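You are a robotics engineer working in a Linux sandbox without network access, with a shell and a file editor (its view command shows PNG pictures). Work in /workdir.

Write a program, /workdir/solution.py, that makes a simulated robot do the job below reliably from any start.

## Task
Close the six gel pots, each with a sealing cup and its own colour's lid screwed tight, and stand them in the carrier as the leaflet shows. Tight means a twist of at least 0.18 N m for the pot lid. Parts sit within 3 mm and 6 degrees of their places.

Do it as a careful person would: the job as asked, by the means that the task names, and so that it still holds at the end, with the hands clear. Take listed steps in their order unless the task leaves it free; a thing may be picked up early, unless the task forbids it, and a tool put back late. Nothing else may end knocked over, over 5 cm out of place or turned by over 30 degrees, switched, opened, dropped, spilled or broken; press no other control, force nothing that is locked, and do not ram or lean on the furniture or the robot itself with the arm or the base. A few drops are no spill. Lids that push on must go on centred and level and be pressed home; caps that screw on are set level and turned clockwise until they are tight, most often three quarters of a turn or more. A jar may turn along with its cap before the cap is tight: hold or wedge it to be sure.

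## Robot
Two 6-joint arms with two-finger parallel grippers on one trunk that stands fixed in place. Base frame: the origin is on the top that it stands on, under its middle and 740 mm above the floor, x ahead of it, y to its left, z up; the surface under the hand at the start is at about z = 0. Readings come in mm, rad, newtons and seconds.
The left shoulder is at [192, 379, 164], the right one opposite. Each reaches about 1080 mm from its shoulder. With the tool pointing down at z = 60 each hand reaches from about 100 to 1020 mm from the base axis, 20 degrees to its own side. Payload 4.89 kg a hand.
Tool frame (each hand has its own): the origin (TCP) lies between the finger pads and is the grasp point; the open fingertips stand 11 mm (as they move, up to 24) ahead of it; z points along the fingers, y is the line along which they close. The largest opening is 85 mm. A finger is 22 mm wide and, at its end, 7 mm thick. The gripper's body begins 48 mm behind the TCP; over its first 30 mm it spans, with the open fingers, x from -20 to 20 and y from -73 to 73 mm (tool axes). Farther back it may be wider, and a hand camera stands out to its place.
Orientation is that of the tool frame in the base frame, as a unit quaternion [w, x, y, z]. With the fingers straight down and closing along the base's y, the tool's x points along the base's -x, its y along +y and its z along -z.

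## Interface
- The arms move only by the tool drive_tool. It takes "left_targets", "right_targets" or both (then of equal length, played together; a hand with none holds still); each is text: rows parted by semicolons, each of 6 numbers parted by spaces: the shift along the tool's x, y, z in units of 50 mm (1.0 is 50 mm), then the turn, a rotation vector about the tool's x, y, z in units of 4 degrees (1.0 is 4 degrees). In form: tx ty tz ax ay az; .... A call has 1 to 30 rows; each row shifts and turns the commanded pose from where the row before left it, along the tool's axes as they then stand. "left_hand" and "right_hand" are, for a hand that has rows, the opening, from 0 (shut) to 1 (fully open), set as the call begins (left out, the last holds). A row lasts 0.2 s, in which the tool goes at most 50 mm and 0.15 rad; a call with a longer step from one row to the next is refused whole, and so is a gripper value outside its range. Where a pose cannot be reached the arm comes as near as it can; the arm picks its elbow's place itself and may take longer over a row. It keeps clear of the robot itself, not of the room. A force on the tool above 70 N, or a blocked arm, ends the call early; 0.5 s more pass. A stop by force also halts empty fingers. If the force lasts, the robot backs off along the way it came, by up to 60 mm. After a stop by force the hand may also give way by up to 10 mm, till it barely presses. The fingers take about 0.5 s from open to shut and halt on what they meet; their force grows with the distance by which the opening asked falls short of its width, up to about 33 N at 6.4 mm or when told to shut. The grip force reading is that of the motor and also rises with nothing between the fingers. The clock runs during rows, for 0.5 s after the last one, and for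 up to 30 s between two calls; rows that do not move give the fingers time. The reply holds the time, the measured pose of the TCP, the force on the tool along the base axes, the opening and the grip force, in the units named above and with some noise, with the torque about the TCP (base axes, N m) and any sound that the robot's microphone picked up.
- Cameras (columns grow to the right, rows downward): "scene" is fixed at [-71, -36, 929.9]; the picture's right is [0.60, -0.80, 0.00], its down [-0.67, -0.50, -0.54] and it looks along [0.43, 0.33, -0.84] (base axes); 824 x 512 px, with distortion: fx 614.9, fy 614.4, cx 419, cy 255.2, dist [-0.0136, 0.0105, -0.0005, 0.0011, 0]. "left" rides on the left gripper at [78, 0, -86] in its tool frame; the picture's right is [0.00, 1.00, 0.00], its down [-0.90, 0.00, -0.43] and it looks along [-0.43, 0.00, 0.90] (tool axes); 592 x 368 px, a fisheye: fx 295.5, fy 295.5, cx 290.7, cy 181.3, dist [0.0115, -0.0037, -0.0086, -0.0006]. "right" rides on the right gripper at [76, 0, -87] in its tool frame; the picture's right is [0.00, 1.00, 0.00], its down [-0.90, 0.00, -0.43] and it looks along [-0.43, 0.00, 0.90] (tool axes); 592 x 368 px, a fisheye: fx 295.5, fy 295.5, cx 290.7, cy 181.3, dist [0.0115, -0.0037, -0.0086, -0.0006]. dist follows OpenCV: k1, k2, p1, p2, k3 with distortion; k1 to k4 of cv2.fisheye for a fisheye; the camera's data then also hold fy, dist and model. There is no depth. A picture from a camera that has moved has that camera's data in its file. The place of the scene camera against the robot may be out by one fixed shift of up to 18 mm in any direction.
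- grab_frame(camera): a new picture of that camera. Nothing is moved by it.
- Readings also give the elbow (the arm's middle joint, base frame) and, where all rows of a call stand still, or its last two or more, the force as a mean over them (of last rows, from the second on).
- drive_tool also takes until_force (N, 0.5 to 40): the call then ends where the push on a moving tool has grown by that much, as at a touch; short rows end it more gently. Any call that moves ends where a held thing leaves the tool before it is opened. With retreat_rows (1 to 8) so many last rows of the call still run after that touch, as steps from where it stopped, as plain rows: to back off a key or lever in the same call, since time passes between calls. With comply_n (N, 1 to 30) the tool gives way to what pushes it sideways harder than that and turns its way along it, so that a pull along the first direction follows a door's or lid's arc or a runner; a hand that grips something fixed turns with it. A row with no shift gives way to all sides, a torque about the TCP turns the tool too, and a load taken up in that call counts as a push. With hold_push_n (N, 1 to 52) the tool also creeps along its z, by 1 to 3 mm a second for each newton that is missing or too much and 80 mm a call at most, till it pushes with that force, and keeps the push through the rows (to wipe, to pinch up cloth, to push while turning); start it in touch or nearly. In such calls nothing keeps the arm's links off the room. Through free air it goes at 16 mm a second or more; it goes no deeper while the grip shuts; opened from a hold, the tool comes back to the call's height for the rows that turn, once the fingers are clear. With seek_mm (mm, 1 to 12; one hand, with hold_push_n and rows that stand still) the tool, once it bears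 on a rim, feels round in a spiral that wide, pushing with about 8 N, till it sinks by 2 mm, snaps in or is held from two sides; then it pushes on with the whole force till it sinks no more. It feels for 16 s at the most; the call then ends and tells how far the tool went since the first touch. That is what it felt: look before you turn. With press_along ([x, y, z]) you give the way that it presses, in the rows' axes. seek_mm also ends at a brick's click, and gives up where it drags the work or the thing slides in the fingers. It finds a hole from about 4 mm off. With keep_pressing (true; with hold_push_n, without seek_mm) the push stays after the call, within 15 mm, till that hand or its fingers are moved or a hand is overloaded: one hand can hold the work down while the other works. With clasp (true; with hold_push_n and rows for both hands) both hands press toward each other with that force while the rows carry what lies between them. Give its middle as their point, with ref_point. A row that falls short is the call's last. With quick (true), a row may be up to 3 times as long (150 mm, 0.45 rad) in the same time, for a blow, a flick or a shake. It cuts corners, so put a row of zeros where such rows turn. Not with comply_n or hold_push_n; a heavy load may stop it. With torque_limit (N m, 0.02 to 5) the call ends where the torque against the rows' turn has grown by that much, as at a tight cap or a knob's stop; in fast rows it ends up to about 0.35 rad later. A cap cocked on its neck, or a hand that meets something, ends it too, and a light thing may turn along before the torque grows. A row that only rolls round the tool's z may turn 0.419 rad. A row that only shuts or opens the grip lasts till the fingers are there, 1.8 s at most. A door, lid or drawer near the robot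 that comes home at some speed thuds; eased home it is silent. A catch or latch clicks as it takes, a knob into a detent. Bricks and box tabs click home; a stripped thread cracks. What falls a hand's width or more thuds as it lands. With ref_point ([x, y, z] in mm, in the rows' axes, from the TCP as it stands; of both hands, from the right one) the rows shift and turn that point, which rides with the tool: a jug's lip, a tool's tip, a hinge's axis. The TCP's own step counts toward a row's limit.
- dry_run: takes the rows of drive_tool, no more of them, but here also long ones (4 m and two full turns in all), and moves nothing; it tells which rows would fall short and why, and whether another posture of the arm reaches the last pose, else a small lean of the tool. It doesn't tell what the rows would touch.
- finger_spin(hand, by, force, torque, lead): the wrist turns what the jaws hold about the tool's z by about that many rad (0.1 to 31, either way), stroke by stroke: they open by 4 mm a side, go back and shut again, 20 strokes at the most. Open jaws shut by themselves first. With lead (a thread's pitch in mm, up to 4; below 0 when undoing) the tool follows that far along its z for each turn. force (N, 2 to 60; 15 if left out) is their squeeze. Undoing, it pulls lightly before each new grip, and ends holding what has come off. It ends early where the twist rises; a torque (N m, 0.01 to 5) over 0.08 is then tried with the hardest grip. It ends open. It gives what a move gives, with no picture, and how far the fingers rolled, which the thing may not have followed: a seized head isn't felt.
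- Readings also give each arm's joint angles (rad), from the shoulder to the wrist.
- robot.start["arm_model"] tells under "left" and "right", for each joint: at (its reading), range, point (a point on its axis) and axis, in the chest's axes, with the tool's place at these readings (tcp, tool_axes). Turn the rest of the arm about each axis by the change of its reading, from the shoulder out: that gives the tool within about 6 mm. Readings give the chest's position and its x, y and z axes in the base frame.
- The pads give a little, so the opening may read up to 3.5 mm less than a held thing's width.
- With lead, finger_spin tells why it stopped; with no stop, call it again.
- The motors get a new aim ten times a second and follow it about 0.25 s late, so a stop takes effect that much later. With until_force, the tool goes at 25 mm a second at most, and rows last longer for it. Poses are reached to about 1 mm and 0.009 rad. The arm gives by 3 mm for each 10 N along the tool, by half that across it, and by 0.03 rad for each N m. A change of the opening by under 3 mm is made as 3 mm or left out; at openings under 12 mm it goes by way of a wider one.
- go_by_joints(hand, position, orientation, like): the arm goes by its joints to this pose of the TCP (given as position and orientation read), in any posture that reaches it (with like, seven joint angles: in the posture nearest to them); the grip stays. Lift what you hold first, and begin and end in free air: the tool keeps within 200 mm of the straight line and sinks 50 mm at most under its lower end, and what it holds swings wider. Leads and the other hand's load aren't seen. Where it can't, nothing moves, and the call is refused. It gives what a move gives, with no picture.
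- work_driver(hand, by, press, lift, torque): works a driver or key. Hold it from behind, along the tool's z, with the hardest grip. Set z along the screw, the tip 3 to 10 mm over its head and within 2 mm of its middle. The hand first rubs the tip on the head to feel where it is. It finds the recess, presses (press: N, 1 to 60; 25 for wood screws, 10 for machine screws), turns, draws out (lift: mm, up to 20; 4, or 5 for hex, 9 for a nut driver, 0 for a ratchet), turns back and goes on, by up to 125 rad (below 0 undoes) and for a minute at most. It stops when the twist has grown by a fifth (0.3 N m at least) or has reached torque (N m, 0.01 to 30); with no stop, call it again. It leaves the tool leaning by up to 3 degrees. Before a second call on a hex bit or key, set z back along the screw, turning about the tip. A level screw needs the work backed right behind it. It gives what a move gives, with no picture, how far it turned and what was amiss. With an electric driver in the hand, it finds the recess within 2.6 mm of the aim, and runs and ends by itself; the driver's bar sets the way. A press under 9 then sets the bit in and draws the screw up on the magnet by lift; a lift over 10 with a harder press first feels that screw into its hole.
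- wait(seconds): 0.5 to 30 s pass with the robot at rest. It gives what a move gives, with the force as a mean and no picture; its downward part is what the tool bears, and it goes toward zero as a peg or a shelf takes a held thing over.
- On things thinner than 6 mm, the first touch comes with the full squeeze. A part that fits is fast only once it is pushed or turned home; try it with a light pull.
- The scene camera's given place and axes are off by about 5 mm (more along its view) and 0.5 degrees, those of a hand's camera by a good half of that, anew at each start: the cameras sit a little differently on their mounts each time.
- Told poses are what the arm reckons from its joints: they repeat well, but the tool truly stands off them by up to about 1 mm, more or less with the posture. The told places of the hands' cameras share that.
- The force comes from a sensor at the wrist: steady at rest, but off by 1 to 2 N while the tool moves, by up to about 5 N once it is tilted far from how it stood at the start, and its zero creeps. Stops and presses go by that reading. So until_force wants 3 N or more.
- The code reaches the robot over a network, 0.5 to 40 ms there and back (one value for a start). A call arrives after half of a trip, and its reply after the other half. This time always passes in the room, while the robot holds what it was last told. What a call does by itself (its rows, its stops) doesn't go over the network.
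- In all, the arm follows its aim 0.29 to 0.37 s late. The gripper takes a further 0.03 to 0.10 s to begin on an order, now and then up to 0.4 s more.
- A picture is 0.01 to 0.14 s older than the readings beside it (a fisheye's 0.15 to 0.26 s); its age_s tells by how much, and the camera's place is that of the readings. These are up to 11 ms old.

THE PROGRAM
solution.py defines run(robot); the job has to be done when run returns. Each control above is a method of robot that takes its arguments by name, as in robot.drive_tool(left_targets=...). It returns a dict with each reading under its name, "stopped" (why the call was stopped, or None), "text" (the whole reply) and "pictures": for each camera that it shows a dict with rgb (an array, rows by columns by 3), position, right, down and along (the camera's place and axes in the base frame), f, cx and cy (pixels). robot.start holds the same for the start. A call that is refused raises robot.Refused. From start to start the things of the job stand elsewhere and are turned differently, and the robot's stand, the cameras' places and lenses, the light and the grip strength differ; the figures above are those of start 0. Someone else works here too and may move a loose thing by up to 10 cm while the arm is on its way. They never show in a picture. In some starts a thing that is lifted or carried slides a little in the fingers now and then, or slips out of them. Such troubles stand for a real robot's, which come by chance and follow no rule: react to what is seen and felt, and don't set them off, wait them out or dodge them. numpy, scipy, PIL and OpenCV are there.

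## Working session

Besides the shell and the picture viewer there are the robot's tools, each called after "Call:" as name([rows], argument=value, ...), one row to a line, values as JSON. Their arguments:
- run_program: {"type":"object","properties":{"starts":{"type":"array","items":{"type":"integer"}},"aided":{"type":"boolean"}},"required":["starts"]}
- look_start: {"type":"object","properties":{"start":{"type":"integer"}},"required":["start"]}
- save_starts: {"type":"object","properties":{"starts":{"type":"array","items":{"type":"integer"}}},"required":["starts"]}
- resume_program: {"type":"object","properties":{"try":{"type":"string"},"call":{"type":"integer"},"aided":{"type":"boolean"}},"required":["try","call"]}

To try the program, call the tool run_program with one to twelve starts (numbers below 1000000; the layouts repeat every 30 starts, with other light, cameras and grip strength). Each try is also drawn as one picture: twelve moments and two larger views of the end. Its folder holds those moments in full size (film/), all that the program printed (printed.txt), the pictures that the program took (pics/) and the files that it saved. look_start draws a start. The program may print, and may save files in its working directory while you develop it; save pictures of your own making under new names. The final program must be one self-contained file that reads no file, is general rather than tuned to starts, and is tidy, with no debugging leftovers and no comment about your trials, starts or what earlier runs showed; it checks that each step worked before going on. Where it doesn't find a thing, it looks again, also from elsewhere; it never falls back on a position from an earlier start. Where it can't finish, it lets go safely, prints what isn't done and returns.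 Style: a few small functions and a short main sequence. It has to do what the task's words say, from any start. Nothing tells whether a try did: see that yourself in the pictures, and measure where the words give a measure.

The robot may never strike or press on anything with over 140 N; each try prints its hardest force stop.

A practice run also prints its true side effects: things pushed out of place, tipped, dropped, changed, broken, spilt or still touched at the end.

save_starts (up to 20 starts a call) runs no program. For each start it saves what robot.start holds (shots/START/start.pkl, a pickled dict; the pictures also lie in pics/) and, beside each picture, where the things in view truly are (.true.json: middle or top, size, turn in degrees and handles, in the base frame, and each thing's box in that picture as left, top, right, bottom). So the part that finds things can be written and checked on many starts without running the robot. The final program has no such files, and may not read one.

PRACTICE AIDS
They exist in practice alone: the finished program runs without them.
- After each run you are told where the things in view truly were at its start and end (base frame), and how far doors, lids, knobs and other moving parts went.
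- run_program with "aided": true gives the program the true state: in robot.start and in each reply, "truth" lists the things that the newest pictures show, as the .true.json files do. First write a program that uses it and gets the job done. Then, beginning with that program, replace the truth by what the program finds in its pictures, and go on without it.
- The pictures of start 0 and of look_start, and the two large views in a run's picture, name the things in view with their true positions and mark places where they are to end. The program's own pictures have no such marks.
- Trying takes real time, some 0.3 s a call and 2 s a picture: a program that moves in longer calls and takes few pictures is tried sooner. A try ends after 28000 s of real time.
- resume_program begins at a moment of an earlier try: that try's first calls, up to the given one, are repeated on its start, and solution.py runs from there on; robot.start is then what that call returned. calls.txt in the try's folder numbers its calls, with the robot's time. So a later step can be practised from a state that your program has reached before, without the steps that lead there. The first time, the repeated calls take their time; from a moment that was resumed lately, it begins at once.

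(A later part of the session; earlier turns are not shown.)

Call:
run_program(starts=[1,2,3,5,9,10,14,16,21,23,24,26], aided=true)

```text
start 1: the program ran to its end; ended at 1333 s after 845 calls; force stops 0; side effects: none; picture: runs/020_start1/film.png
truly, at the start (base frame, mm): peach gel pot middle [450.0, 480.0, 26.0], turned -115.0 degrees; sealing cup middle [212.0, 603.0, 12.0], turned -78.0 degrees; peach gel pot middle [375.0, 550.0, 26.0], turned -90.0 degrees; sealing cup middle [208.0, 28.0, 12.0], turned -92.0 degrees; lime gel pot middle [504.0, 700.0, 18.0], turned -42.0 degrees; sealing cup middle [284.0, 548.0, 12.0], turned 136.0 degrees; lime gel pot middle [375.0, 480.0, 26.0], turned -115.0 degrees; sealing cup middle [277.0, 90.0, 12.0], turned -89.0 degrees; plum gel pot middle [469.0, 594.0, 26.0], turned -165.0 degrees; sealing cup middle [216.0, 506.0, 12.0], turned -88.0 degrees; plum gel pot middle [375.0, 620.0, 26.0], turned -65.0 degrees; sealing cup middle [229.0, -41.0, 12.0], turned -50.0 degrees; pot lid middle [450.0, 50.0, 15.0], turned -90.0 degrees; pot lid middle [375.0, -20.0, 15.0], turned -90.0 degrees; pot lid middle [450.0, 120.0, 15.0], turned -90.0 degrees; pot lid middle [375.0, 50.0, 15.0], turned -90.0 degrees
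truly, at the end (base frame, mm): peach gel pot middle [420.0, 377.0, 32.0], turned -112.0 degrees; peach gel pot middle [342.0, 377.0, 32.0], turned -29.0 degrees; lime gel pot middle [342.0, 299.0, 32.0], turned -37.0 degrees; lime gel pot middle [420.0, 299.0, 32.0], turned -63.0 degrees; plum gel pot middle [421.0, 221.0, 32.0], turned -161.0 degrees; plum gel pot middle [342.0, 220.0, 32.0], turned -60.0 degrees; pot lid middle [420.0, 377.0, 48.0], turned 178.0 degrees; pot lid middle [342.0, 377.0, 48.0], turned -173.0 degrees; pot lid middle [420.0, 299.0, 48.0], turned -140.0 degrees; pot lid middle [342.0, 299.0, 48.0], turned -131.0 degrees; pot lid middle [342.0, 220.0, 48.0], turned -30.0 degrees; pot lid middle [421.0, 221.0, 48.0], turned -140.0 degrees; pot carrier middle [373.0, 299.0, 16.0], turned -90.0 degrees; body gel board middle [361.0, 300.0, 4.0], turned -90.0 degrees; leaflet middle [637.0, 284.0, 133.0], turned -90.0 degrees; face cloth middle [284.0, -327.0, 20.0], its own corners [[265.0, -403.0, 7.0], [340.0, -339.0, 3.0], [309.0, -185.0, 3.0], [191.0, -390.0, 4.0]], 35% lying open

start 2: the program ran to its end; ended at 1089 s after 702 calls; force stops 0; side effects: none; picture: runs/020_start2/film.png
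truly, at the start (base frame, mm): peach gel pot middle [450.0, 480.0, 26.0], turned -115.0 degrees; sealing cup middle [212.0, 546.0, 12.0], turned -8.0 degrees; peach gel pot middle [375.0, 550.0, 26.0], turned -90.0 degrees; sealing cup middle [203.0, 82.0, 12.0], turned 72.0 degrees; lime gel pot middle [505.0, 605.0, 26.0], turned -48.0 degrees; sealing cup middle [296.0, 556.0, 12.0], turned 95.0 degrees; lime gel pot middle [375.0, 480.0, 26.0], turned -115.0 degrees; sealing cup middle [298.0, 69.0, 12.0], turned -90.0 degrees; plum gel pot middle [460.0, 735.0, 18.0], turned -107.0 degrees; sealing cup middle [275.0, 641.0, 12.0], turned -60.0 degrees; plum gel pot middle [375.0, 620.0, 26.0], turned -65.0 degrees; sealing cup middle [215.0, -46.0, 12.0], turned -45.0 degrees; pot lid middle [443.0, -67.0, 13.0], turned -136.0 degrees; pot lid middle [298.0, -78.0, 11.0], turned -84.0 degrees; pot lid middle [483.0, 129.0, 15.0], turned -163.0 degrees; pot lid middle [375.0, 50.0, 15.0], turned -90.0 degrees
truly, at the end (base frame, mm): peach gel pot middle [423.0, 376.0, 32.0], turned -112.0 degrees; peach gel pot middle [345.0, 376.0, 32.0], turned -44.0 degrees; lime gel pot middle [344.0, 297.0, 32.0], turned -47.0 degrees; lime gel pot middle [423.0, 297.0, 32.0], turned -67.0 degrees; plum gel pot middle [344.0, 219.0, 32.0], turned -110.0 degrees; plum gel pot middle [422.0, 219.0, 32.0], turned -68.0 degrees; pot lid middle [345.0, 376.0, 48.0], turned 131.0 degrees; pot lid middle [423.0, 376.0, 48.0], turned -174.0 degrees; pot lid middle [423.0, 297.0, 48.0], turned 106.0 degrees; pot lid middle [344.0, 297.0, 48.0], turned 175.0 degrees; pot lid middle [344.0, 219.0, 48.0], turned 87.0 degrees; pot lid middle [422.0, 219.0, 48.0], turned -143.0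 degrees; pot carrier middle [376.0, 298.0, 16.0], turned -90.0 degrees; body gel board middle [361.0, 300.0, 4.0], turned -90.0 degrees; leaflet middle [646.0, 313.0, 133.0], turned -89.0 degrees; face cloth middle [284.0, -327.0, 20.0], its own corners [[265.0, -403.0, 7.0], [340.0, -339.0, 3.0], [309.0, -185.0, 3.0], [191.0, -390.0, 4.0]], 35% lying open

start 3: the program ran to its end; ended at 1528 s after 966 calls; force stops 0; side effects: none; picture: runs/020_start3/film.png
truly, at the start (base frame, mm): peach gel pot middle [490.0, 475.0, 26.0], turned 70.0 degrees; sealing cup middle [242.0, 445.0, 12.0], turned 0.0 degrees; peach gel pot middle [375.0, 550.0, 26.0], turned -90.0 degrees; sealing cup middle [221.0, 77.0, 12.0], turned -55.0 degrees; lime gel pot middle [391.0, 727.0, 18.0], turned 10.0 degrees; sealing cup middle [269.0, 668.0, 10.0], turned -35.0 degrees; lime gel pot middle [375.0, 480.0, 26.0], turned -115.0 degrees; sealing cup middle [230.0, 159.0, 12.0], turned 83.0 degrees; plum gel pot middle [450.0, 550.0, 26.0], turned -90.0 degrees; sealing cup middle [231.0, 565.0, 12.0], turned -73.0 degrees; plum gel pot middle [375.0, 620.0, 26.0], turned -65.0 degrees; sealing cup middle [238.0, -7.0, 12.0], turned -96.0 degrees; pot lid middle [450.0, 50.0, 15.0], turned -90.0 degrees; pot lid middle [375.0, -20.0, 15.0], turned -90.0 degrees; pot lid middle [455.0, 131.0, 15.0], turned 76.0 degrees; pot lid middle [375.0, 50.0, 15.0], turned -90.0 degrees
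truly, at the end (base frame, mm): peach gel pot middle [423.0, 377.0, 32.0], turned 95.0 degrees; sealing cup middle [343.0, 221.0, 47.0], turned 15.0 degrees; peach gel pot middle [343.0, 377.0, 32.0], turned -42.0 degrees; lime gel pot middle [344.0, 300.0, 32.0], turned 15.0 degrees; sealing cup middle [329.0, 375.0, 54.0], turned -4.0 degrees; lime gel pot middle [422.0, 299.0, 32.0], turned -56.0 degrees; plum gel pot middle [421.0, 221.0, 32.0], turned -83.0 degrees; plum gel pot middle [343.0, 221.0, 32.0], turned -14.0 degrees; pot lid middle [423.0, 377.0, 48.0], turned -179.0 degrees; pot lid middle [394.0, 479.0, 15.0], turned -101.0 degrees; pot lid middle [422.0, 299.0, 48.0], turned 25.0 degrees; pot lid middle [344.0, 300.0, 48.0], turned -135.0 degrees; pot lid middle [472.0, -48.0, 15.0], turned -21.0 degrees; pot lid middle [421.0, 221.0, 48.0], turned -132.0 degrees; pot carrier middle [375.0, 299.0, 16.0], turned -91.0 degrees; body gel board middle [361.0, 300.0, 4.0], turned -90.0 degrees
Not done: a lid wouldn't go onto its place

start 5: the program ran to its end; ended at 1339 s after 839 calls; force stops 0; side effects: none; picture: runs/020_start5/film.png
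truly, at the start (base frame, mm): peach gel pot middle [499.0, 423.0, 26.0], turned -92.0 degrees; sealing cup middle [197.0, 484.0, 11.0], turned -125.0 degrees; peach gel pot middle [375.0, 550.0, 26.0], turned -90.0 degrees; sealing cup middle [225.0, 102.0, 12.0], turned 128.0 degrees; lime gel pot middle [540.0, 620.0, 22.0], turned 164.0 degrees; sealing cup middle [211.0, 562.0, 12.0], turned 155.0 degrees; lime gel pot middle [375.0, 480.0, 26.0], turned -115.0 degrees; sealing cup middle [305.0, 118.0, 12.0], turned -29.0 degrees; plum gel pot middle [486.0, 737.0, 18.0], turned 65.0 degrees; sealing cup middle [274.0, 638.0, 12.0], turned -127.0 degrees; plum gel pot middle [375.0, 620.0, 26.0], turned -65.0 degrees; sealing cup middle [267.0, -31.0, 12.0], turned -10.0 degrees; pot lid middle [531.0, 28.0, 12.0], turned -107.0 degrees; pot lid middle [347.0, -65.0, 13.0], turned -118.0 degrees; pot lid middle [450.0, 120.0, 15.0], turned -90.0 degrees; pot lid middle [375.0, 50.0, 15.0], turned -90.0 degrees
truly, at the end (base frame, mm): peach gel pot middle [421.0, 376.0, 32.0], turned -77.0 degrees; peach gel pot middle [343.0, 376.0, 32.0], turned -40.0 degrees; lime gel pot middle [343.0, 298.0, 32.0], turned 167.0 degrees; lime gel pot middle [421.0, 298.0, 32.0], turned -61.0 degrees; plum gel pot middle [343.0, 219.0, 32.0], turned 66.0 degrees; plum gel pot middle [421.0, 220.0, 32.0], turned -67.0 degrees; pot lid middle [421.0, 376.0, 48.0], turned 158.0 degrees; pot lid middle [343.0, 376.0, 48.0], turned 151.0 degrees; pot lid middle [421.0, 298.0, 48.0], turned 179.0 degrees; pot lid middle [343.0, 298.0, 48.0], turned 178.0 degrees; pot lid middle [343.0, 219.0, 48.0], turned -151.0 degrees; pot lid middle [421.0, 220.0, 48.0], turned -141.0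 degrees; pot carrier middle [374.0, 298.0, 16.0], turned -90.0 degrees; body gel board middle [361.0, 300.0, 4.0], turned -90.0 degrees; leaflet middle [642.0, 298.0, 133.0], turned -89.0 degrees; face cloth middle [284.0, -327.0, 20.0], its own corners [[265.0, -403.0, 7.0], [340.0, -339.0, 3.0], [309.0, -185.0, 3.0], [191.0, -390.0, 4.0]], 35% lying open

start 9: the program ran to its end; ended at 1464 s after 888 calls; force stops 0; side effects: none; picture: runs/020_start9/film.png
truly, at the start (base frame, mm): peach gel pot middle [537.0, 558.0, 23.0], turned -32.0 degrees; sealing cup middle [225.0, 591.0, 12.0], turned 63.0 degrees; peach gel pot middle [375.0, 550.0, 26.0], turned -90.0 degrees; sealing cup middle [217.0, 103.0, 12.0], turned -164.0 degrees; lime gel pot middle [483.0, 640.0, 26.0], turned 22.0 degrees; sealing cup middle [252.0, 488.0, 12.0], turned -146.0 degrees; lime gel pot middle [375.0, 480.0, 26.0], turned -115.0 degrees; sealing cup middle [250.0, 24.0, 12.0], turned -93.0 degrees; plum gel pot middle [450.0, 550.0, 26.0], turned -90.0 degrees; sealing cup middle [298.0, 597.0, 12.0], turned -90.0 degrees; plum gel pot middle [375.0, 620.0, 26.0], turned -65.0 degrees; sealing cup middle [264.0, -63.0, 11.0], turned -158.0 degrees; pot lid middle [450.0, 50.0, 15.0], turned -90.0 degrees; pot lid middle [375.0, -20.0, 15.0], turned -90.0 degrees; pot lid middle [474.0, 123.0, 15.0], turned -7.0 degrees; pot lid middle [375.0, 50.0, 15.0], turned -90.0 degrees
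truly, at the end (base frame, mm): peach gel pot middle [338.0, 380.0, 32.0], turned -23.0 degrees; peach gel pot middle [416.0, 381.0, 32.0], turned -44.0 degrees; lime gel pot middle [339.0, 302.0, 32.0], turned 32.0 degrees; lime gel pot middle [417.0, 302.0, 32.0], turned -60.0 degrees; plum gel pot middle [418.0, 224.0, 32.0], turned -85.0 degrees; plum gel pot middle [341.0, 223.0, 32.0], turned -56.0 degrees; pot lid middle [416.0, 381.0, 48.0], turned 176.0 degrees; pot lid middle [338.0, 380.0, 48.0], turned 178.0 degrees; pot lid middle [417.0, 302.0, 48.0], turned -115.0 degrees; pot lid middle [339.0, 302.0, 48.0], turned -130.0 degrees; pot lid middle [341.0, 223.0, 48.0], turned -152.0 degrees; pot lid middle [418.0, 224.0, 48.0], turned -144.0 degrees; pot carrier middle [371.0, 302.0, 16.0], turned -89.0 degrees; body gel board middle [361.0, 300.0, 4.0], turned -90.0 degrees; leaflet middle [635.0, 300.0, 133.0], turned -90.0 degrees; face cloth middle [284.0, -327.0, 20.0], its own corners [[265.0, -403.0, 7.0], [340.0, -339.0, 3.0], [309.0, -185.0, 3.0], [191.0, -390.0, 4.0]], 35% lying open

start 10: the program ran to its end; ended at 1299 s after 1172 calls; force stops 0; side effects: none; picture: runs/020_start10/film.png
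truly, at the start (base frame, mm): peach gel pot middle [531.0, 473.0, 24.0], turned -37.0 degrees; sealing cup middle [230.0, 398.0, 12.0], turned -163.0 degrees; peach gel pot middle [375.0, 450.0, 26.0], turned -90.0 degrees; sealing cup middle [225.0, -104.0, 12.0], turned -99.0 degrees; lime gel pot middle [453.0, 558.0, 26.0], turned -97.0 degrees; sealing cup middle [233.0, 546.0, 12.0], turned -99.0 degrees; lime gel pot middle [375.0, 380.0, 26.0], turned -115.0 degrees; sealing cup middle [215.0, 42.0, 12.0], turned 42.0 degrees; plum gel pot middle [450.0, 450.0, 26.0], turned -90.0 degrees; sealing cup middle [304.0, 401.0, 12.0], turned -84.0 degrees; plum gel pot middle [375.0, 520.0, 26.0], turned -65.0 degrees; sealing cup middle [299.0, 27.0, 12.0], turned -13.0 degrees; pot lid middle [450.0, -50.0, 15.0], turned -90.0 degrees; pot lid middle [193.0, -203.0, 7.0], turned -168.0 degrees; pot lid middle [480.0, 27.0, 15.0], turned 59.0 degrees; pot lid middle [375.0, -50.0, 15.0], turned -90.0 degrees
truly, at the end (base frame, mm): peach gel pot middle [340.0, 278.0, 32.0], turned -37.0 degrees; peach gel pot middle [419.0, 277.0, 32.0], turned -44.0 degrees; lime gel pot middle [340.0, 200.0, 32.0], turned -89.0 degrees; sealing cup middle [341.0, 278.0, 47.0], turned -101.0 degrees; lime gel pot middle [418.0, 199.0, 32.0], turned -72.0 degrees; plum gel pot middle [418.0, 121.0, 32.0], turned -91.0 degrees; sealing cup middle [340.0, 121.0, 47.0], turned -75.0 degrees; plum gel pot middle [340.0, 121.0, 32.0], turned -53.0 degrees; pot lid middle [419.0, 277.0, 48.0], turned 174.0 degrees; pot lid middle [193.0, -203.0, 7.0], turned -168.0 degrees; pot lid middle [418.0, 199.0, 48.0], turned -38.0 degrees; pot lid middle [340.0, 200.0, 48.0], turned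 166.0 degrees; pot lid middle [527.0, -77.0, 13.0], turned -37.0 degrees; pot lid middle [418.0, 121.0, 48.0], turned -141.0 degrees; pot carrier middle [371.0, 199.0, 16.0], turned -90.0 degrees; body gel board middle [360.0, 200.0, 4.0], turned -90.0 degrees
Not done: no peach or plum lid could be found and taken

start 14: the program ran to its end; ended at 744 s after 486 calls; force stops 0; side effects: none; picture: runs/020_start14/film.png
truly, at the start (base frame, mm): peach gel pot middle [498.0, 441.0, 26.0], turned 179.0 degrees; sealing cup middle [237.0, 643.0, 12.0], turned -83.0 degrees; peach gel pot middle [375.0, 550.0, 26.0], turned -90.0 degrees; sealing cup middle [223.0, 185.0, 12.0], turned -100.0 degrees; lime gel pot middle [603.0, 672.0, 18.0], turned 87.0 degrees; sealing cup middle [233.0, 465.0, 12.0], turned -7.0 degrees; lime gel pot middle [375.0, 480.0, 26.0], turned -115.0 degrees; sealing cup middle [293.0, -39.0, 12.0], turned -113.0 degrees; plum gel pot middle [534.0, 583.0, 23.0], turned 23.0 degrees; sealing cup middle [232.0, 547.0, 12.0], turned -78.0 degrees; plum gel pot middle [358.0, 651.0, 26.0], turned -22.0 degrees; sealing cup middle [201.0, -9.0, 12.0], turned 13.0 degrees; pot lid middle [456.0, -68.0, 13.0], turned -177.0 degrees; pot lid middle [258.0, -130.0, 7.0], turned -36.0 degrees; pot lid middle [450.0, 120.0, 15.0], turned -90.0 degrees; pot lid middle [375.0, 50.0, 15.0], turned -90.0 degrees
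truly, at the end (base frame, mm): peach gel pot middle [416.0, 378.0, 32.0], turned 179.0 degrees; sealing cup middle [237.0, 643.0, 12.0], turned -83.0 degrees; peach gel pot middle [337.0, 378.0, 32.0], turned -90.0 degrees; sealing cup middle [416.0, 299.0, 47.0], turned -103.0 degrees; lime gel pot middle [337.0, 299.0, 32.0], turned 92.0 degrees; sealing cup middle [233.0, 465.0, 12.0], turned -7.0 degrees; lime gel pot middle [415.0, 299.0, 32.0], turned -66.0 degrees; sealing cup middle [337.0, 299.0, 47.0], turned -104.0 degrees; plum gel pot middle [336.0, 222.0, 32.0], turned 23.0 degrees; sealing cup middle [232.0, 547.0, 12.0], turned -78.0 degrees; plum gel pot middle [415.0, 223.0, 32.0], turned -23.0 degrees; sealing cup middle [462.0, 480.0, 12.0], turned 14.0 degrees; pot lid middle [456.0, -69.0, 13.0], turned -177.0 degrees; pot lid middle [258.0, -130.0, 7.0], turned -36.0 degrees; pot lid middle [450.0, 120.0, 15.0], turned -90.0 degrees; pot lid middle [375.0, 50.0, 15.0], turned -90.0 degrees
Not done: a cup wouldn't go onto its place

start 16: the program ran to its end; ended at 965 s after 626 calls; force stops 0; side effects: none; picture: runs/020_start16/film.png
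truly, at the start (base frame, mm): peach gel pot middle [450.0, 480.0, 26.0], turned -115.0 degrees; sealing cup middle [294.0, 492.0, 12.0], turned -15.0 degrees; peach gel pot middle [375.0, 550.0, 26.0], turned -90.0 degrees; sealing cup middle [298.0, 135.0, 12.0], turned -90.0 degrees; lime gel pot middle [495.0, 723.0, 18.0], turned -112.0 degrees; sealing cup middle [204.0, 441.0, 12.0], turned 137.0 degrees; lime gel pot middle [375.0, 480.0, 26.0], turned -115.0 degrees; sealing cup middle [287.0, 17.0, 12.0], turned -95.0 degrees; plum gel pot middle [479.0, 607.0, 26.0], turned -134.0 degrees; sealing cup middle [253.0, 617.0, 12.0], turned -170.0 degrees; plum gel pot middle [375.0, 620.0, 26.0], turned -65.0 degrees; sealing cup middle [204.0, -27.0, 12.0], turned 109.0 degrees; pot lid middle [450.0, 50.0, 15.0], turned -90.0 degrees; pot lid middle [375.0, -20.0, 15.0], turned -90.0 degrees; pot lid middle [492.0, 133.0, 15.0], turned -4.0 degrees; pot lid middle [375.0, 50.0, 15.0], turned -90.0 degrees
truly, at the end (base frame, mm): peach gel pot middle [424.0, 376.0, 32.0], turned -107.0 degrees; peach gel pot middle [346.0, 376.0, 32.0], turned -40.0 degrees; lime gel pot middle [345.0, 299.0, 32.0], turned -113.0 degrees; lime gel pot middle [423.0, 298.0, 32.0], turned -71.0 degrees; plum gel pot middle [344.0, 220.0, 32.0], turned -136.0 degrees; plum gel pot middle [422.0, 220.0, 32.0], turned -67.0 degrees; pot lid middle [424.0, 376.0, 48.0], turned 180.0 degrees; pot lid middle [346.0, 376.0, 48.0], turned 176.0 degrees; pot lid middle [423.0, 298.0, 48.0], turned -99.0 degrees; pot lid middle [345.0, 299.0, 48.0], turned -139.0 degrees; pot lid middle [344.0, 220.0, 48.0], turned -139.0 degrees; pot lid middle [422.0, 220.0, 48.0], turned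 -140.0 degrees; pot carrier middle [376.0, 298.0, 16.0], turned -91.0 degrees; body gel board middle [361.0, 300.0, 4.0], turned -90.0 degrees; leaflet middle [635.0, 264.0, 133.0], turned -91.0 degrees; face cloth middle [284.0, -327.0, 20.0], its own corners [[265.0, -403.0, 7.0], [340.0, -339.0, 3.0], [309.0, -185.0, 3.0], [191.0, -390.0, 4.0]], 35% lying open

start 21: the program ran to its end; ended at 1639 s after 1041 calls; force stops 0; side effects: none; picture: runs/020_start21/film.png
truly, at the start (base frame, mm): peach gel pot middle [450.0, 480.0, 26.0], turned -115.0 degrees; sealing cup middle [225.0, 463.0, 12.0], turned -20.0 degrees; peach gel pot middle [375.0, 550.0, 26.0], turned -90.0 degrees; sealing cup middle [239.0, -65.0, 11.0], turned -158.0 degrees; lime gel pot middle [495.0, 682.0, 22.0], turned -10.0 degrees; sealing cup middle [298.0, 531.0, 12.0], turned -90.0 degrees; lime gel pot middle [375.0, 480.0, 26.0], turned -115.0 degrees; sealing cup middle [237.0, 103.0, 12.0], turned -135.0 degrees; plum gel pot middle [587.0, 613.0, 18.0], turned -29.0 degrees; sealing cup middle [241.0, 603.0, 12.0], turned -59.0 degrees; plum gel pot middle [365.0, 675.0, 23.0], turned -114.0 degrees; sealing cup middle [217.0, 10.0, 12.0], turned 71.0 degrees; pot lid middle [450.0, 50.0, 15.0], turned -90.0 degrees; pot lid middle [375.0, -20.0, 15.0], turned -90.0 degrees; pot lid middle [450.0, 120.0, 15.0], turned -90.0 degrees; pot lid middle [375.0, 50.0, 15.0], turned -90.0 degrees
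truly, at the end (base frame, mm): peach gel pot middle [417.0, 378.0, 32.0], turned -120.0 degrees; peach gel pot middle [339.0, 378.0, 32.0], turned -90.0 degrees; lime gel pot middle [340.0, 300.0, 32.0], turned -9.0 degrees; lime gel pot middle [418.0, 300.0, 32.0], turned -70.0 degrees; plum gel pot middle [416.0, 222.0, 32.0], turned -15.0 degrees; plum gel pot middle [339.0, 221.0, 32.0], turned -113.0 degrees; pot lid middle [417.0, 378.0, 48.0], turned 173.0 degrees; pot lid middle [339.0, 378.0, 48.0], turned 172.0 degrees; pot lid middle [418.0, 300.0, 48.0], turned -144.0 degrees; pot lid middle [340.0, 300.0, 48.0], turned -141.0 degrees; pot lid middle [339.0, 221.0, 48.0], turned -54.0 degrees; pot lid middle [416.0, 222.0, 48.0], turned -143.0 degrees; pot carrier middle [371.0, 300.0, 16.0], turned -90.0 degrees; body gel board middle [360.0, 300.0, 4.0], turned -90.0 degrees; leaflet middle [643.0, 330.0, 133.0], turned -89.0 degrees; face cloth middle [284.0, -327.0, 20.0], its own corners [[265.0, -403.0, 7.0], [340.0, -339.0, 3.0], [309.0, -185.0, 3.0], [191.0, -390.0, 4.0]], 35% lying open

start 23: the program ran to its end; ended at 881 s after 604 calls; force stops 0; side effects: none; picture: runs/020_start23/film.png
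truly, at the start (base frame, mm): peach gel pot middle [450.0, 480.0, 26.0], turned -115.0 degrees; sealing cup middle [242.0, 439.0, 12.0], turned -13.0 degrees; peach gel pot middle [375.0, 550.0, 26.0], turned -90.0 degrees; sealing cup middle [227.0, 182.0, 12.0], turned -124.0 degrees; lime gel pot middle [450.0, 620.0, 26.0], turned -65.0 degrees; sealing cup middle [259.0, 556.0, 12.0], turned -66.0 degrees; lime gel pot middle [497.0, 344.0, 26.0], turned -88.0 degrees; sealing cup middle [229.0, 33.0, 12.0], turned 163.0 degrees; plum gel pot middle [545.0, 655.0, 18.0], turned -6.0 degrees; sealing cup middle [296.0, 653.0, 12.0], turned -96.0 degrees; plum gel pot middle [371.0, 636.0, 26.0], turned -24.0 degrees; sealing cup middle [298.0, 3.0, 12.0], turned -90.0 degrees; pot lid middle [387.0, -32.0, 15.0], turned 98.0 degrees; pot lid middle [304.0, -82.0, 11.0], turned 23.0 degrees; pot lid middle [450.0, 120.0, 15.0], turned -90.0 degrees; pot lid middle [375.0, 50.0, 15.0], turned -90.0 degrees
truly, at the end (base frame, mm): peach gel pot middle [416.0, 378.0, 32.0], turned -116.0 degrees; sealing cup middle [242.0, 439.0, 12.0], turned -13.0 degrees; peach gel pot middle [337.0, 378.0, 32.0], turned -90.0 degrees; sealing cup middle [415.0, 300.0, 47.0], turned -124.0 degrees; lime gel pot middle [338.0, 300.0, 32.0], turned -64.0 degrees; sealing cup middle [259.0, 556.0, 12.0], turned -66.0 degrees; lime gel pot middle [416.0, 300.0, 32.0], turned -87.0 degrees; sealing cup middle [338.0, 300.0, 47.0], turned 165.0 degrees; plum gel pot middle [415.0, 221.0, 32.0], turned -7.0 degrees; sealing cup middle [460.0, 32.0, 12.0], turned -98.0 degrees; plum gel pot middle [337.0, 223.0, 32.0], turned -24.0 degrees; sealing cup middle [413.0, 220.0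, 51.0], turned -93.0 degrees; pot lid middle [387.0, -32.0, 15.0], turned 98.0 degrees; pot lid middle [304.0, -83.0, 11.0], turned 23.0 degrees; pot lid middle [450.0, 120.0, 15.0], turned -90.0 degrees; pot lid middle [375.0, 50.0, 15.0], turned -90.0 degrees
Not done: a cup wouldn't go onto its place

start 24: the program ran to its end; ended at 1172 s after 715 calls; force stops 0; side effects: none; picture: runs/020_start24/film.png
truly, at the start (base frame, mm): peach gel pot middle [486.0, 475.0, 26.0], turned 124.0 degrees; sealing cup middle [228.0, 477.0, 12.0], turned -104.0 degrees; peach gel pot middle [375.0, 550.0, 26.0], turned -90.0 degrees; sealing cup middle [298.0, 135.0, 12.0], turned -90.0 degrees; lime gel pot middle [465.0, 737.0, 18.0], turned -32.0 degrees; sealing cup middle [298.0, 531.0, 12.0], turned -90.0 degrees; lime gel pot middle [375.0, 480.0, 26.0], turned -115.0 degrees; sealing cup middle [231.0, 119.0, 12.0], turned 157.0 degrees; plum gel pot middle [450.0, 550.0, 26.0], turned -90.0 degrees; sealing cup middle [281.0, 667.0, 10.0], turned 35.0 degrees; plum gel pot middle [375.0, 620.0, 26.0], turned -65.0 degrees; sealing cup middle [198.0, -4.0, 12.0], turned -1.0 degrees; pot lid middle [475.0, 26.0, 15.0], turned 38.0 degrees; pot lid middle [275.0, -78.0, 11.0], turned -124.0 degrees; pot lid middle [475.0, 133.0, 15.0], turned 8.0 degrees; pot lid middle [375.0, 50.0, 15.0], turned -90.0 degrees
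truly, at the end (base frame, mm): peach gel pot middle [422.0, 379.0, 32.0], turned -172.0 degrees; peach gel pot middle [345.0, 379.0, 32.0], turned -38.0 degrees; lime gel pot middle [344.0, 302.0, 32.0], turned -15.0 degrees; lime gel pot middle [422.0, 301.0, 32.0], turned -76.0 degrees; plum gel pot middle [421.0, 223.0, 32.0], turned -84.0 degrees; plum gel pot middle [343.0, 223.0, 32.0], turned -64.0 degrees; pot lid middle [422.0, 379.0, 48.0], turned -58.0 degrees; pot lid middle [345.0, 379.0, 48.0], turned 142.0 degrees; pot lid middle [422.0, 301.0, 48.0], turned -82.0 degrees; pot lid middle [344.0, 302.0, 48.0], turned -178.0 degrees; pot lid middle [343.0, 223.0, 48.0], turned -51.0 degrees; pot lid middle [421.0, 223.0, 48.0], turned -140.0 degrees; pot carrier middle [375.0, 301.0, 16.0], turned -91.0 degrees; body gel board middle [361.0, 300.0, 4.0], turned -90.0 degrees; leaflet middle [635.0, 289.0, 133.0], turned -89.0 degrees; face cloth middle [284.0, -327.0, 20.0], its own corners [[265.0, -403.0, 7.0], [340.0, -339.0, 3.0], [309.0, -185.0, 3.0], [191.0, -390.0, 4.0]], 35% lying open

start 26: the program ran to its end; ended at 1193 s after 687 calls; force stops 0; side effects: none; picture: runs/020_start26/film.png
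truly, at the start (base frame, mm): peach gel pot middle [456.0, 500.0, 26.0], turned -111.0 degrees; sealing cup middle [213.0, 487.0, 12.0], turned -43.0 degrees; peach gel pot middle [369.0, 562.0, 26.0], turned -137.0 degrees; sealing cup middle [270.0, -52.0, 12.0], turned 116.0 degrees; lime gel pot middle [593.0, 648.0, 18.0], turned 0.0 degrees; sealing cup middle [298.0, 531.0, 12.0], turned -90.0 degrees; lime gel pot middle [375.0, 480.0, 26.0], turned -115.0 degrees; sealing cup middle [264.0, 90.0, 12.0], turned 66.0 degrees; plum gel pot middle [494.0, 593.0, 26.0], turned -113.0 degrees; sealing cup middle [228.0, 585.0, 12.0], turned -5.0 degrees; plum gel pot middle [353.0, 676.0, 23.0], turned -13.0 degrees; sealing cup middle [233.0, 180.0, 12.0], turned -113.0 degrees; pot lid middle [529.0, -43.0, 12.0], turned -99.0 degrees; pot lid middle [252.0, -142.0, 7.0], turned 135.0 degrees; pot lid middle [450.0, 120.0, 15.0], turned -90.0 degrees; pot lid middle [375.0, 50.0, 15.0], turned -90.0 degrees
truly, at the end (base frame, mm): peach gel pot middle [425.0, 374.0, 32.0], turned -98.0 degrees; peach gel pot middle [347.0, 375.0, 32.0], turned -128.0 degrees; lime gel pot middle [347.0, 298.0, 32.0], turned 12.0 degrees; lime gel pot middle [425.0, 296.0, 32.0], turned -111.0 degrees; plum gel pot middle [425.0, 218.0, 32.0], turned -116.0 degrees; plum gel pot middle [346.0, 219.0, 32.0], turned -2.0 degrees; pot lid middle [347.0, 375.0, 48.0], turned 169.0 degrees; pot lid middle [425.0, 374.0, 48.0], turned 46.0 degrees; pot lid middle [425.0, 296.0, 48.0], turned 177.0 degrees; pot lid middle [347.0, 298.0, 48.0], turned -175.0 degrees; pot lid middle [346.0, 219.0, 48.0], turned 96.0 degrees; pot lid middle [425.0, 218.0, 48.0], turned -142.0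 degrees; pot carrier middle [378.0, 297.0, 16.0], turned -90.0 degrees; body gel board middle [362.0, 300.0, 4.0], turned -90.0 degrees; leaflet middle [643.0, 358.0, 133.0], turned -90.0 degrees; face cloth middle [284.0, -327.0, 20.0], its own corners [[265.0, -403.0, 7.0], [340.0, -339.0, 3.0], [309.0, -185.0, 3.0], [191.0, -390.0, 4.0]], 35% lying open
```

```bash
cd /workdir; for d in runs/020*; do echo $d $(stat -c %y $d/solution.py | cut -c12-19) $(stat -c %y $d/film | cut -c12-19); done; grep -E "DROPPED|!stop|missed|not there|lost|survey" runs/020_start*/log.txt | cut -c9-210
```

```text
runs/020_start1 20:47:20 21:31:03
runs/020_start10 20:47:19 21:26:42
runs/020_start14 20:47:36 21:03:51
runs/020_start16 20:47:06 21:21:02
runs/020_start2 20:47:20 21:23:28
runs/020_start21 20:47:06 21:36:52
runs/020_start23 20:47:34 21:06:59
runs/020_start24 20:47:33 21:28:32
runs/020_start26 20:47:06 21:29:43
runs/020_start3 20:47:18 21:32:04
runs/020_start5 20:47:07 21:30:08
runs/020_start9 20:47:35 21:36:10
_start1/log.txt:survey [6, 6, 6]
_start1/log.txt:  !stop stopped in row 3 (left hand): the held thing left the tool; the commanded pose is now the measured one [411.9 300.5  87.6] 35.6
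_start1/log.txt:  !stop stopped in row 3 (left hand): the held thing left the tool; the commanded pose is now the measured one [333.9 300.   88. ] 35.3
_start1/log.txt:  !stop stopped in row 3 (left hand): the held thing left the tool; the commanded pose is now the measured one [409.3 221.3  87.4] 35.3
_start1/log.txt:  !stop stopped in row 3 (left hand): the held thing left the tool; the commanded pose is now the measured one [412.1 379.   86.9] 35.3
_start1/log.txt:  !stop stopped in row 3 (left hand): the held thing left the tool; the commanded pose is now the measured one [335.6 377.5  87.4] 35.6
_start10/log.txt:survey [6, 6, 6]
_start10/log.txt:  !stop stopped in row 5 (left hand): the held thing left the tool; the commanded pose is now the measured one [373.6 520.5  86.5] 0.0
_start10/log.txt:  DROPPED [378.4 122.5 106.5] 0.0 [('pot', [531.0, 473.0, 24.0], 16), ('cup', [230.0, 398.0, 12.0], 0), ('pot', [415.0, 278.0, 32.0], 0), ('cup', [225.0, -104.0, 12.0], 0), ('pot', [453
_start10/log.txt:survey [5, 6, 5]
_start10/log.txt:  not there or out of reach None
_start10/log.txt:  !stop stopped in row 3 (left hand): the held thing left the tool; the commanded pose is now the measured one [413.1 201.2  87.3] 34.8
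_start10/log.txt:  !stop stopped in row 3 (left hand): the held thing left the tool; the commanded pose is now the measured one [413.4 125.2  86.2] 35.1
_start10/log.txt:  !stop stopped in row 3 (left hand): the held thing left the tool; the commanded pose is now the measured one [333.4 123.8  87.8] 35.1
_start10/log.txt:  !stop stopped in row 3 (left hand): the held thing left the tool; the commanded pose is now the measured one [414.  278.6  86.8] 32.7
_start10/log.txt:  !stop stopped in row 3 (left hand): the held thing left the tool; the commanded pose is now the measured one [334.5 279.1  87.3] 35.1
_start10/log.txt:  !stop stopped in row 5 (left hand): the held thing left the tool; the commanded pose is now the measured one [375.  -50.3  77.1] 4.9
_start10/log.txt:  DROPPED [381.  199.5 106.5] 0.0 [('pot', [340.0, 279.0, 32.0], 0), ('cup', [418.0, 277.0, 47.0], 0), ('pot', [418.0, 277.0, 32.0], 0), ('cup', [418.0, 121.0, 47.0], 0), ('pot', [339.0
_start10/log.txt:survey [0, 0, 4]
_start10/log.txt:  not there or out of reach peach lid
_start10/log.txt:  not there or out of reach peach lid
_start10/log.txt:  not there or out of reach peach lid
_start10/log.txt:  not there or out of reach peach lid
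_start10/log.txt:  not there or out of reach peach lid
_start10/log.txt:  not there or out of reach peach lid
_start10/log.txt:  not there or out of reach peach lid
_start10/log.txt:  not there or out of reach peach lid
_start10/log.txt:  not there or out of reach peach lid
_start10/log.txt:  not there or out of reach peach lid
_start10/log.txt:  not there or out of reach peach lid
_start10/log.txt:  not there or out of reach peach lid
_start10/log.txt:  not there or out of reach peach lid
_start10/log.txt:  not there or out of reach peach lid
_start14/log.txt:survey [6, 6, 6]
_start14/log.txt:  !stop stopped in row 5 (left hand): the held thing left the tool; the commanded pose is now the measured one [374.5 480.4  87.9] 10.8
_start14/log.txt:  DROPPED [457.6 300.  106. ] 0.0 [('pot', [498.0, 441.0, 26.0], 0), ('cup', [237.0, 643.0, 12.0], 0), ('pot', [375.0, 550.0, 26.0], 0), ('cup', [223.0, 185.0, 12.0], 0), ('pot', [603.0
_start14/log.txt:survey [7, 6, 5]
_start14/log.txt:  !stop stopped in row 3 (left hand): the held thing left the tool; the commanded pose is now the measured one [410.8 302.7  87.5] 35.2
_start14/log.txt:  !stop stopped in row 3 (left hand): the held thing left the tool; the commanded pose is now the measured one [333.9 302.   88.1] 35.2
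_start16/log.txt:survey [6, 6, 6]
_start16/log.txt:  !stop stopped in row 3 (left hand): the held thing left the tool; the commanded pose is now the measured one [410.5 299.5  87.1] 35.1
_start16/log.txt:  !stop stopped in row 3 (left hand): the held thing left the tool; the commanded pose is now the measured one [334.1 301.3  87.6] 35.1
_start16/log.txt:  !stop stopped in row 3 (left hand): the held thing left the tool; the commanded pose is now the measured one [411.9 223.9  86.1] 35.1
_start16/log.txt:  !stop stopped in row 3 (left hand): the held thing left the tool; the commanded pose is now the measured one [334.7 223.6  86.3] 35.1
_start2/log.txt:survey [7, 6, 5]
_start2/log.txt:  !stop stopped in row 3 (left hand): the held thing left the tool; the commanded pose is now the measured one [413.9 299.1  87.2] 35.3
_start2/log.txt:  !stop stopped in row 3 (left hand): the held thing left the tool; the commanded pose is now the measured one [335.6 299.   74.8] 31.4
_start2/log.txt:  !stop stopped in row 3 (left hand): the held thing left the tool; the commanded pose is now the measured one [412.3 221.4  86.9] 35.3
_start2/log.txt:  !stop stopped in row 3 (left hand): the held thing left the tool; the commanded pose is now the measured one [334.7 221.3  88.7] 35.3
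_start2/log.txt:  !stop stopped in row 3 (left hand): the held thing left the tool; the commanded pose is now the measured one [414.9 378.9  87.9] 31.7
_start2/log.txt:  !stop stopped in row 3 (left hand): the held thing left the tool; the commanded pose is now the measured one [337.2 378.4  88.7] 35.3
_start2/log.txt:survey [0, 0, 1]
_start21/log.txt:survey [6, 6, 6]
_start21/log.txt:  !stop stopped in row 3 (left hand): the held thing left the tool; the commanded pose is now the measured one [409.4 301.9  86.5] 35.2
_start21/log.txt:  !stop stopped in row 3 (left hand): the held thing left the tool; the commanded pose is now the measured one [333.5 300.4  87.4] 35.2
_start21/log.txt:  missed [0.5 0.5 1.8] 57.2 
_start21/log.txt:  !stop stopped in row 3 (left hand): the held thing left the tool; the commanded pose is now the measured one [411.3 219.4  73.9] 35.2
_start21/log.txt:  !stop stopped in row 3 (left hand): the held thing left the tool; the commanded pose is now the measured one [333.  223.6  86.3] 35.2
_start23/log.txt:survey [6, 6, 6]
_start23/log.txt:  !stop stopped in row 3 (left hand): the held thing left the tool; the commanded pose is now the measured one [412.1 300.8  87. ] 34.9
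_start23/log.txt:  !stop stopped in row 3 (left hand): the held thing left the tool; the commanded pose is now the measured one [333.8 303.   87.2] 35.3
_start23/log.txt:  !stop stopped in row 3 (left hand): the held thing left the tool; the commanded pose is now the measured one [415.5 226.4  74.2] 32.8
_start23/log.txt:  !stop stopped in row 3 (left hand): the held thing left the tool; the commanded pose is now the measured one [415.2 225.3  88.8] 34.9
_start24/log.txt:survey [7, 6, 5]
_start24/log.txt:  not there or out of reach None
_start24/log.txt:  !stop stopped in row 3 (left hand): the held thing left the tool; the commanded pose is now the measured one [410.3 303.3  86.3] 35.3
_start24/log.txt:  !stop stopped in row 3 (left hand): the held thing left the tool; the commanded pose is now the measured one [335.5 301.7  88.6] 35.3
_start24/log.txt:  !stop stopped in row 3 (left hand): the held thing left the tool; the commanded pose is now the measured one [411.4 225.2  86.2] 35.3
_start24/log.txt:  !stop stopped in row 3 (left hand): the held thing left the tool; the commanded pose is now the measured one [334.  224.7  86.1] 35.3
_start26/log.txt:survey [7, 6, 5]
_start26/log.txt:  !stop stopped in row 3 (left hand): the held thing left the tool; the commanded pose is now the measured one [414.  300.7  87.1] 35.2
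_start26/log.txt:  !stop stopped in row 3 (left hand): the held thing left the tool; the commanded pose is now the measured one [413.8 221.3  86.7] 35.2
_start26/log.txt:  !stop stopped in row 3 (left hand): the held thing left the tool; the commanded pose is now the measured one [334.8 223.6  87.1] 35.5
_start26/log.txt:  !stop stopped in row 3 (left hand): the held thing left the tool; the commanded pose is now the measured one [337.9 377.2  88.4] 35.2
_start3/log.txt:survey [6, 6, 6]
_start3/log.txt:  !stop stopped in row 5 (left hand): the held thing left the tool; the commanded pose is now the measured one [376.2 620.9  88.8] 0.0
_start3/log.txt:  DROPPED [378.6 223.6 105.7] 0.0 [('pot', [416.0, 378.0, 32.0], 0), ('cup', [242.0, 445.0, 12.0], 0), ('pot', [337.0, 379.0, 32.0], 0), ('cup', [221.0, 77.0, 12.0], 0), ('pot', [391.0, 
_start3/log.txt:survey [2, 6, 6]
_start3/log.txt:  !stop stopped in row 5 (left hand): the held thing left the tool; the commanded pose is now the measured one [376.1 617.8  88.2] 0.0
_start3/log.txt:  DROPPED [379.3 223.2 106.7] 0.0 [('pot', [416.0, 378.0, 32.0], 0), ('cup', [242.0, 445.0, 12.0], 0), ('pot', [337.0, 379.0, 32.0], 0), ('cup', [221.0, 77.0, 12.0], 0), ('pot', [337.0, 
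_start3/log.txt:survey [1, 6, 6]
_start3/log.txt:  not there or out of reach None
_start3/log.txt:  not there or out of reach None
_start3/log.txt:survey [1, 6, 6]
_start3/log.txt:  not there or out of reach None
_start3/log.txt:survey [1, 6, 6]
_start3/log.txt:  not there or out of reach None
_start3/log.txt:survey [1, 6, 6]
_start3/log.txt:  not there or out of reach None
_start3/log.txt:survey [1, 6, 6]
_start3/log.txt:  !stop stopped in row 3 (left hand): the held thing left the tool; the commanded pose is now the measured one [336.4 302.5  88. ] 34.8
_start3/log.txt:  !stop stopped in row 3 (left hand): the held thing left the tool; the commanded pose is now the measured one [414.4 226.1  86.4] 34.8
_start3/log.txt:  !stop stopped in row 3 (left hand): the held thing left the tool; the commanded pose is now the measured one [334.5 224.9  88.5] 35.2
_start3/log.txt:  !stop stopped in row 3 (left hand): the held thing left the tool; the commanded pose is now the measured one [331.8 382.2  80.3] 34.0
_start5/log.txt:survey [7, 6, 5]
_start5/log.txt:  !stop stopped in row 3 (left hand): the held thing left the tool; the commanded pose is now the measured one [410.5 301.   86.6] 34.9
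_start5/log.txt:  !stop stopped in row 3 (left hand): the held thing left the tool; the commanded pose is now the measured one [333.7 299.2  87.5] 35.2
_start5/log.txt:  !stop stopped in row 3 (left hand): the held thing left the tool; the commanded pose is now the measured one [413.4 220.1  86.7] 35.5
_start5/log.txt:  !stop stopped in row 3 (left hand): the held thing left the tool; the commanded pose is now the measured one [332.9 223.1  87.9] 32.6
_start5/log.txt:  !stop stopped in row 3 (left hand): the held thing left the tool; the commanded pose is now the measured one [334.8 379.   87.7] 35.2
_start9/log.txt:survey [6, 6, 6]
_start9/log.txt:  !stop stopped in row 6 (left hand): the held thing left the tool; the commanded pose is now the measured one [456.8 554.8  88.2] 0.0
_start9/log.txt:  not there or out of reach None
_start9/log.txt:  !stop stopped in row 5 (left hand): the held thing left the tool; the commanded pose is now the measured one [475.1 557.5  86.9] 0.0
_start9/log.txt:  DROPPED [378.  379.1 105.7] 0.0 [('pot', [476.0, 558.0, 26.0], 0), ('cup', [225.0, 591.0, 12.0], 0), ('pot', [415.0, 378.0, 32.0], 0), ('cup', [217.0, 103.0, 12.0], 0), ('pot', [337.0,
_start9/log.txt:survey [1, 6, 6]
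_start9/log.txt:  !stop stopped in row 3 (left hand): the held thing left the tool; the commanded pose is now the measured one [331.  301.   87.4] 35.2
_start9/log.txt:  !stop stopped in row 3 (left hand): the held thing left the tool; the commanded pose is now the measured one [334.2 225.3  87.5] 35.2
_start9/log.txt:  !stop stopped in row 3 (left hand): the held thing left the tool; the commanded pose is now the measured one [410.8 380.7  87.4] 35.2
_start9/log.txt:  !stop stopped in row 3 (left hand): the held thing left the tool; the commanded pose is now the measured one [333.3 381.3  87.4] 35.2
```

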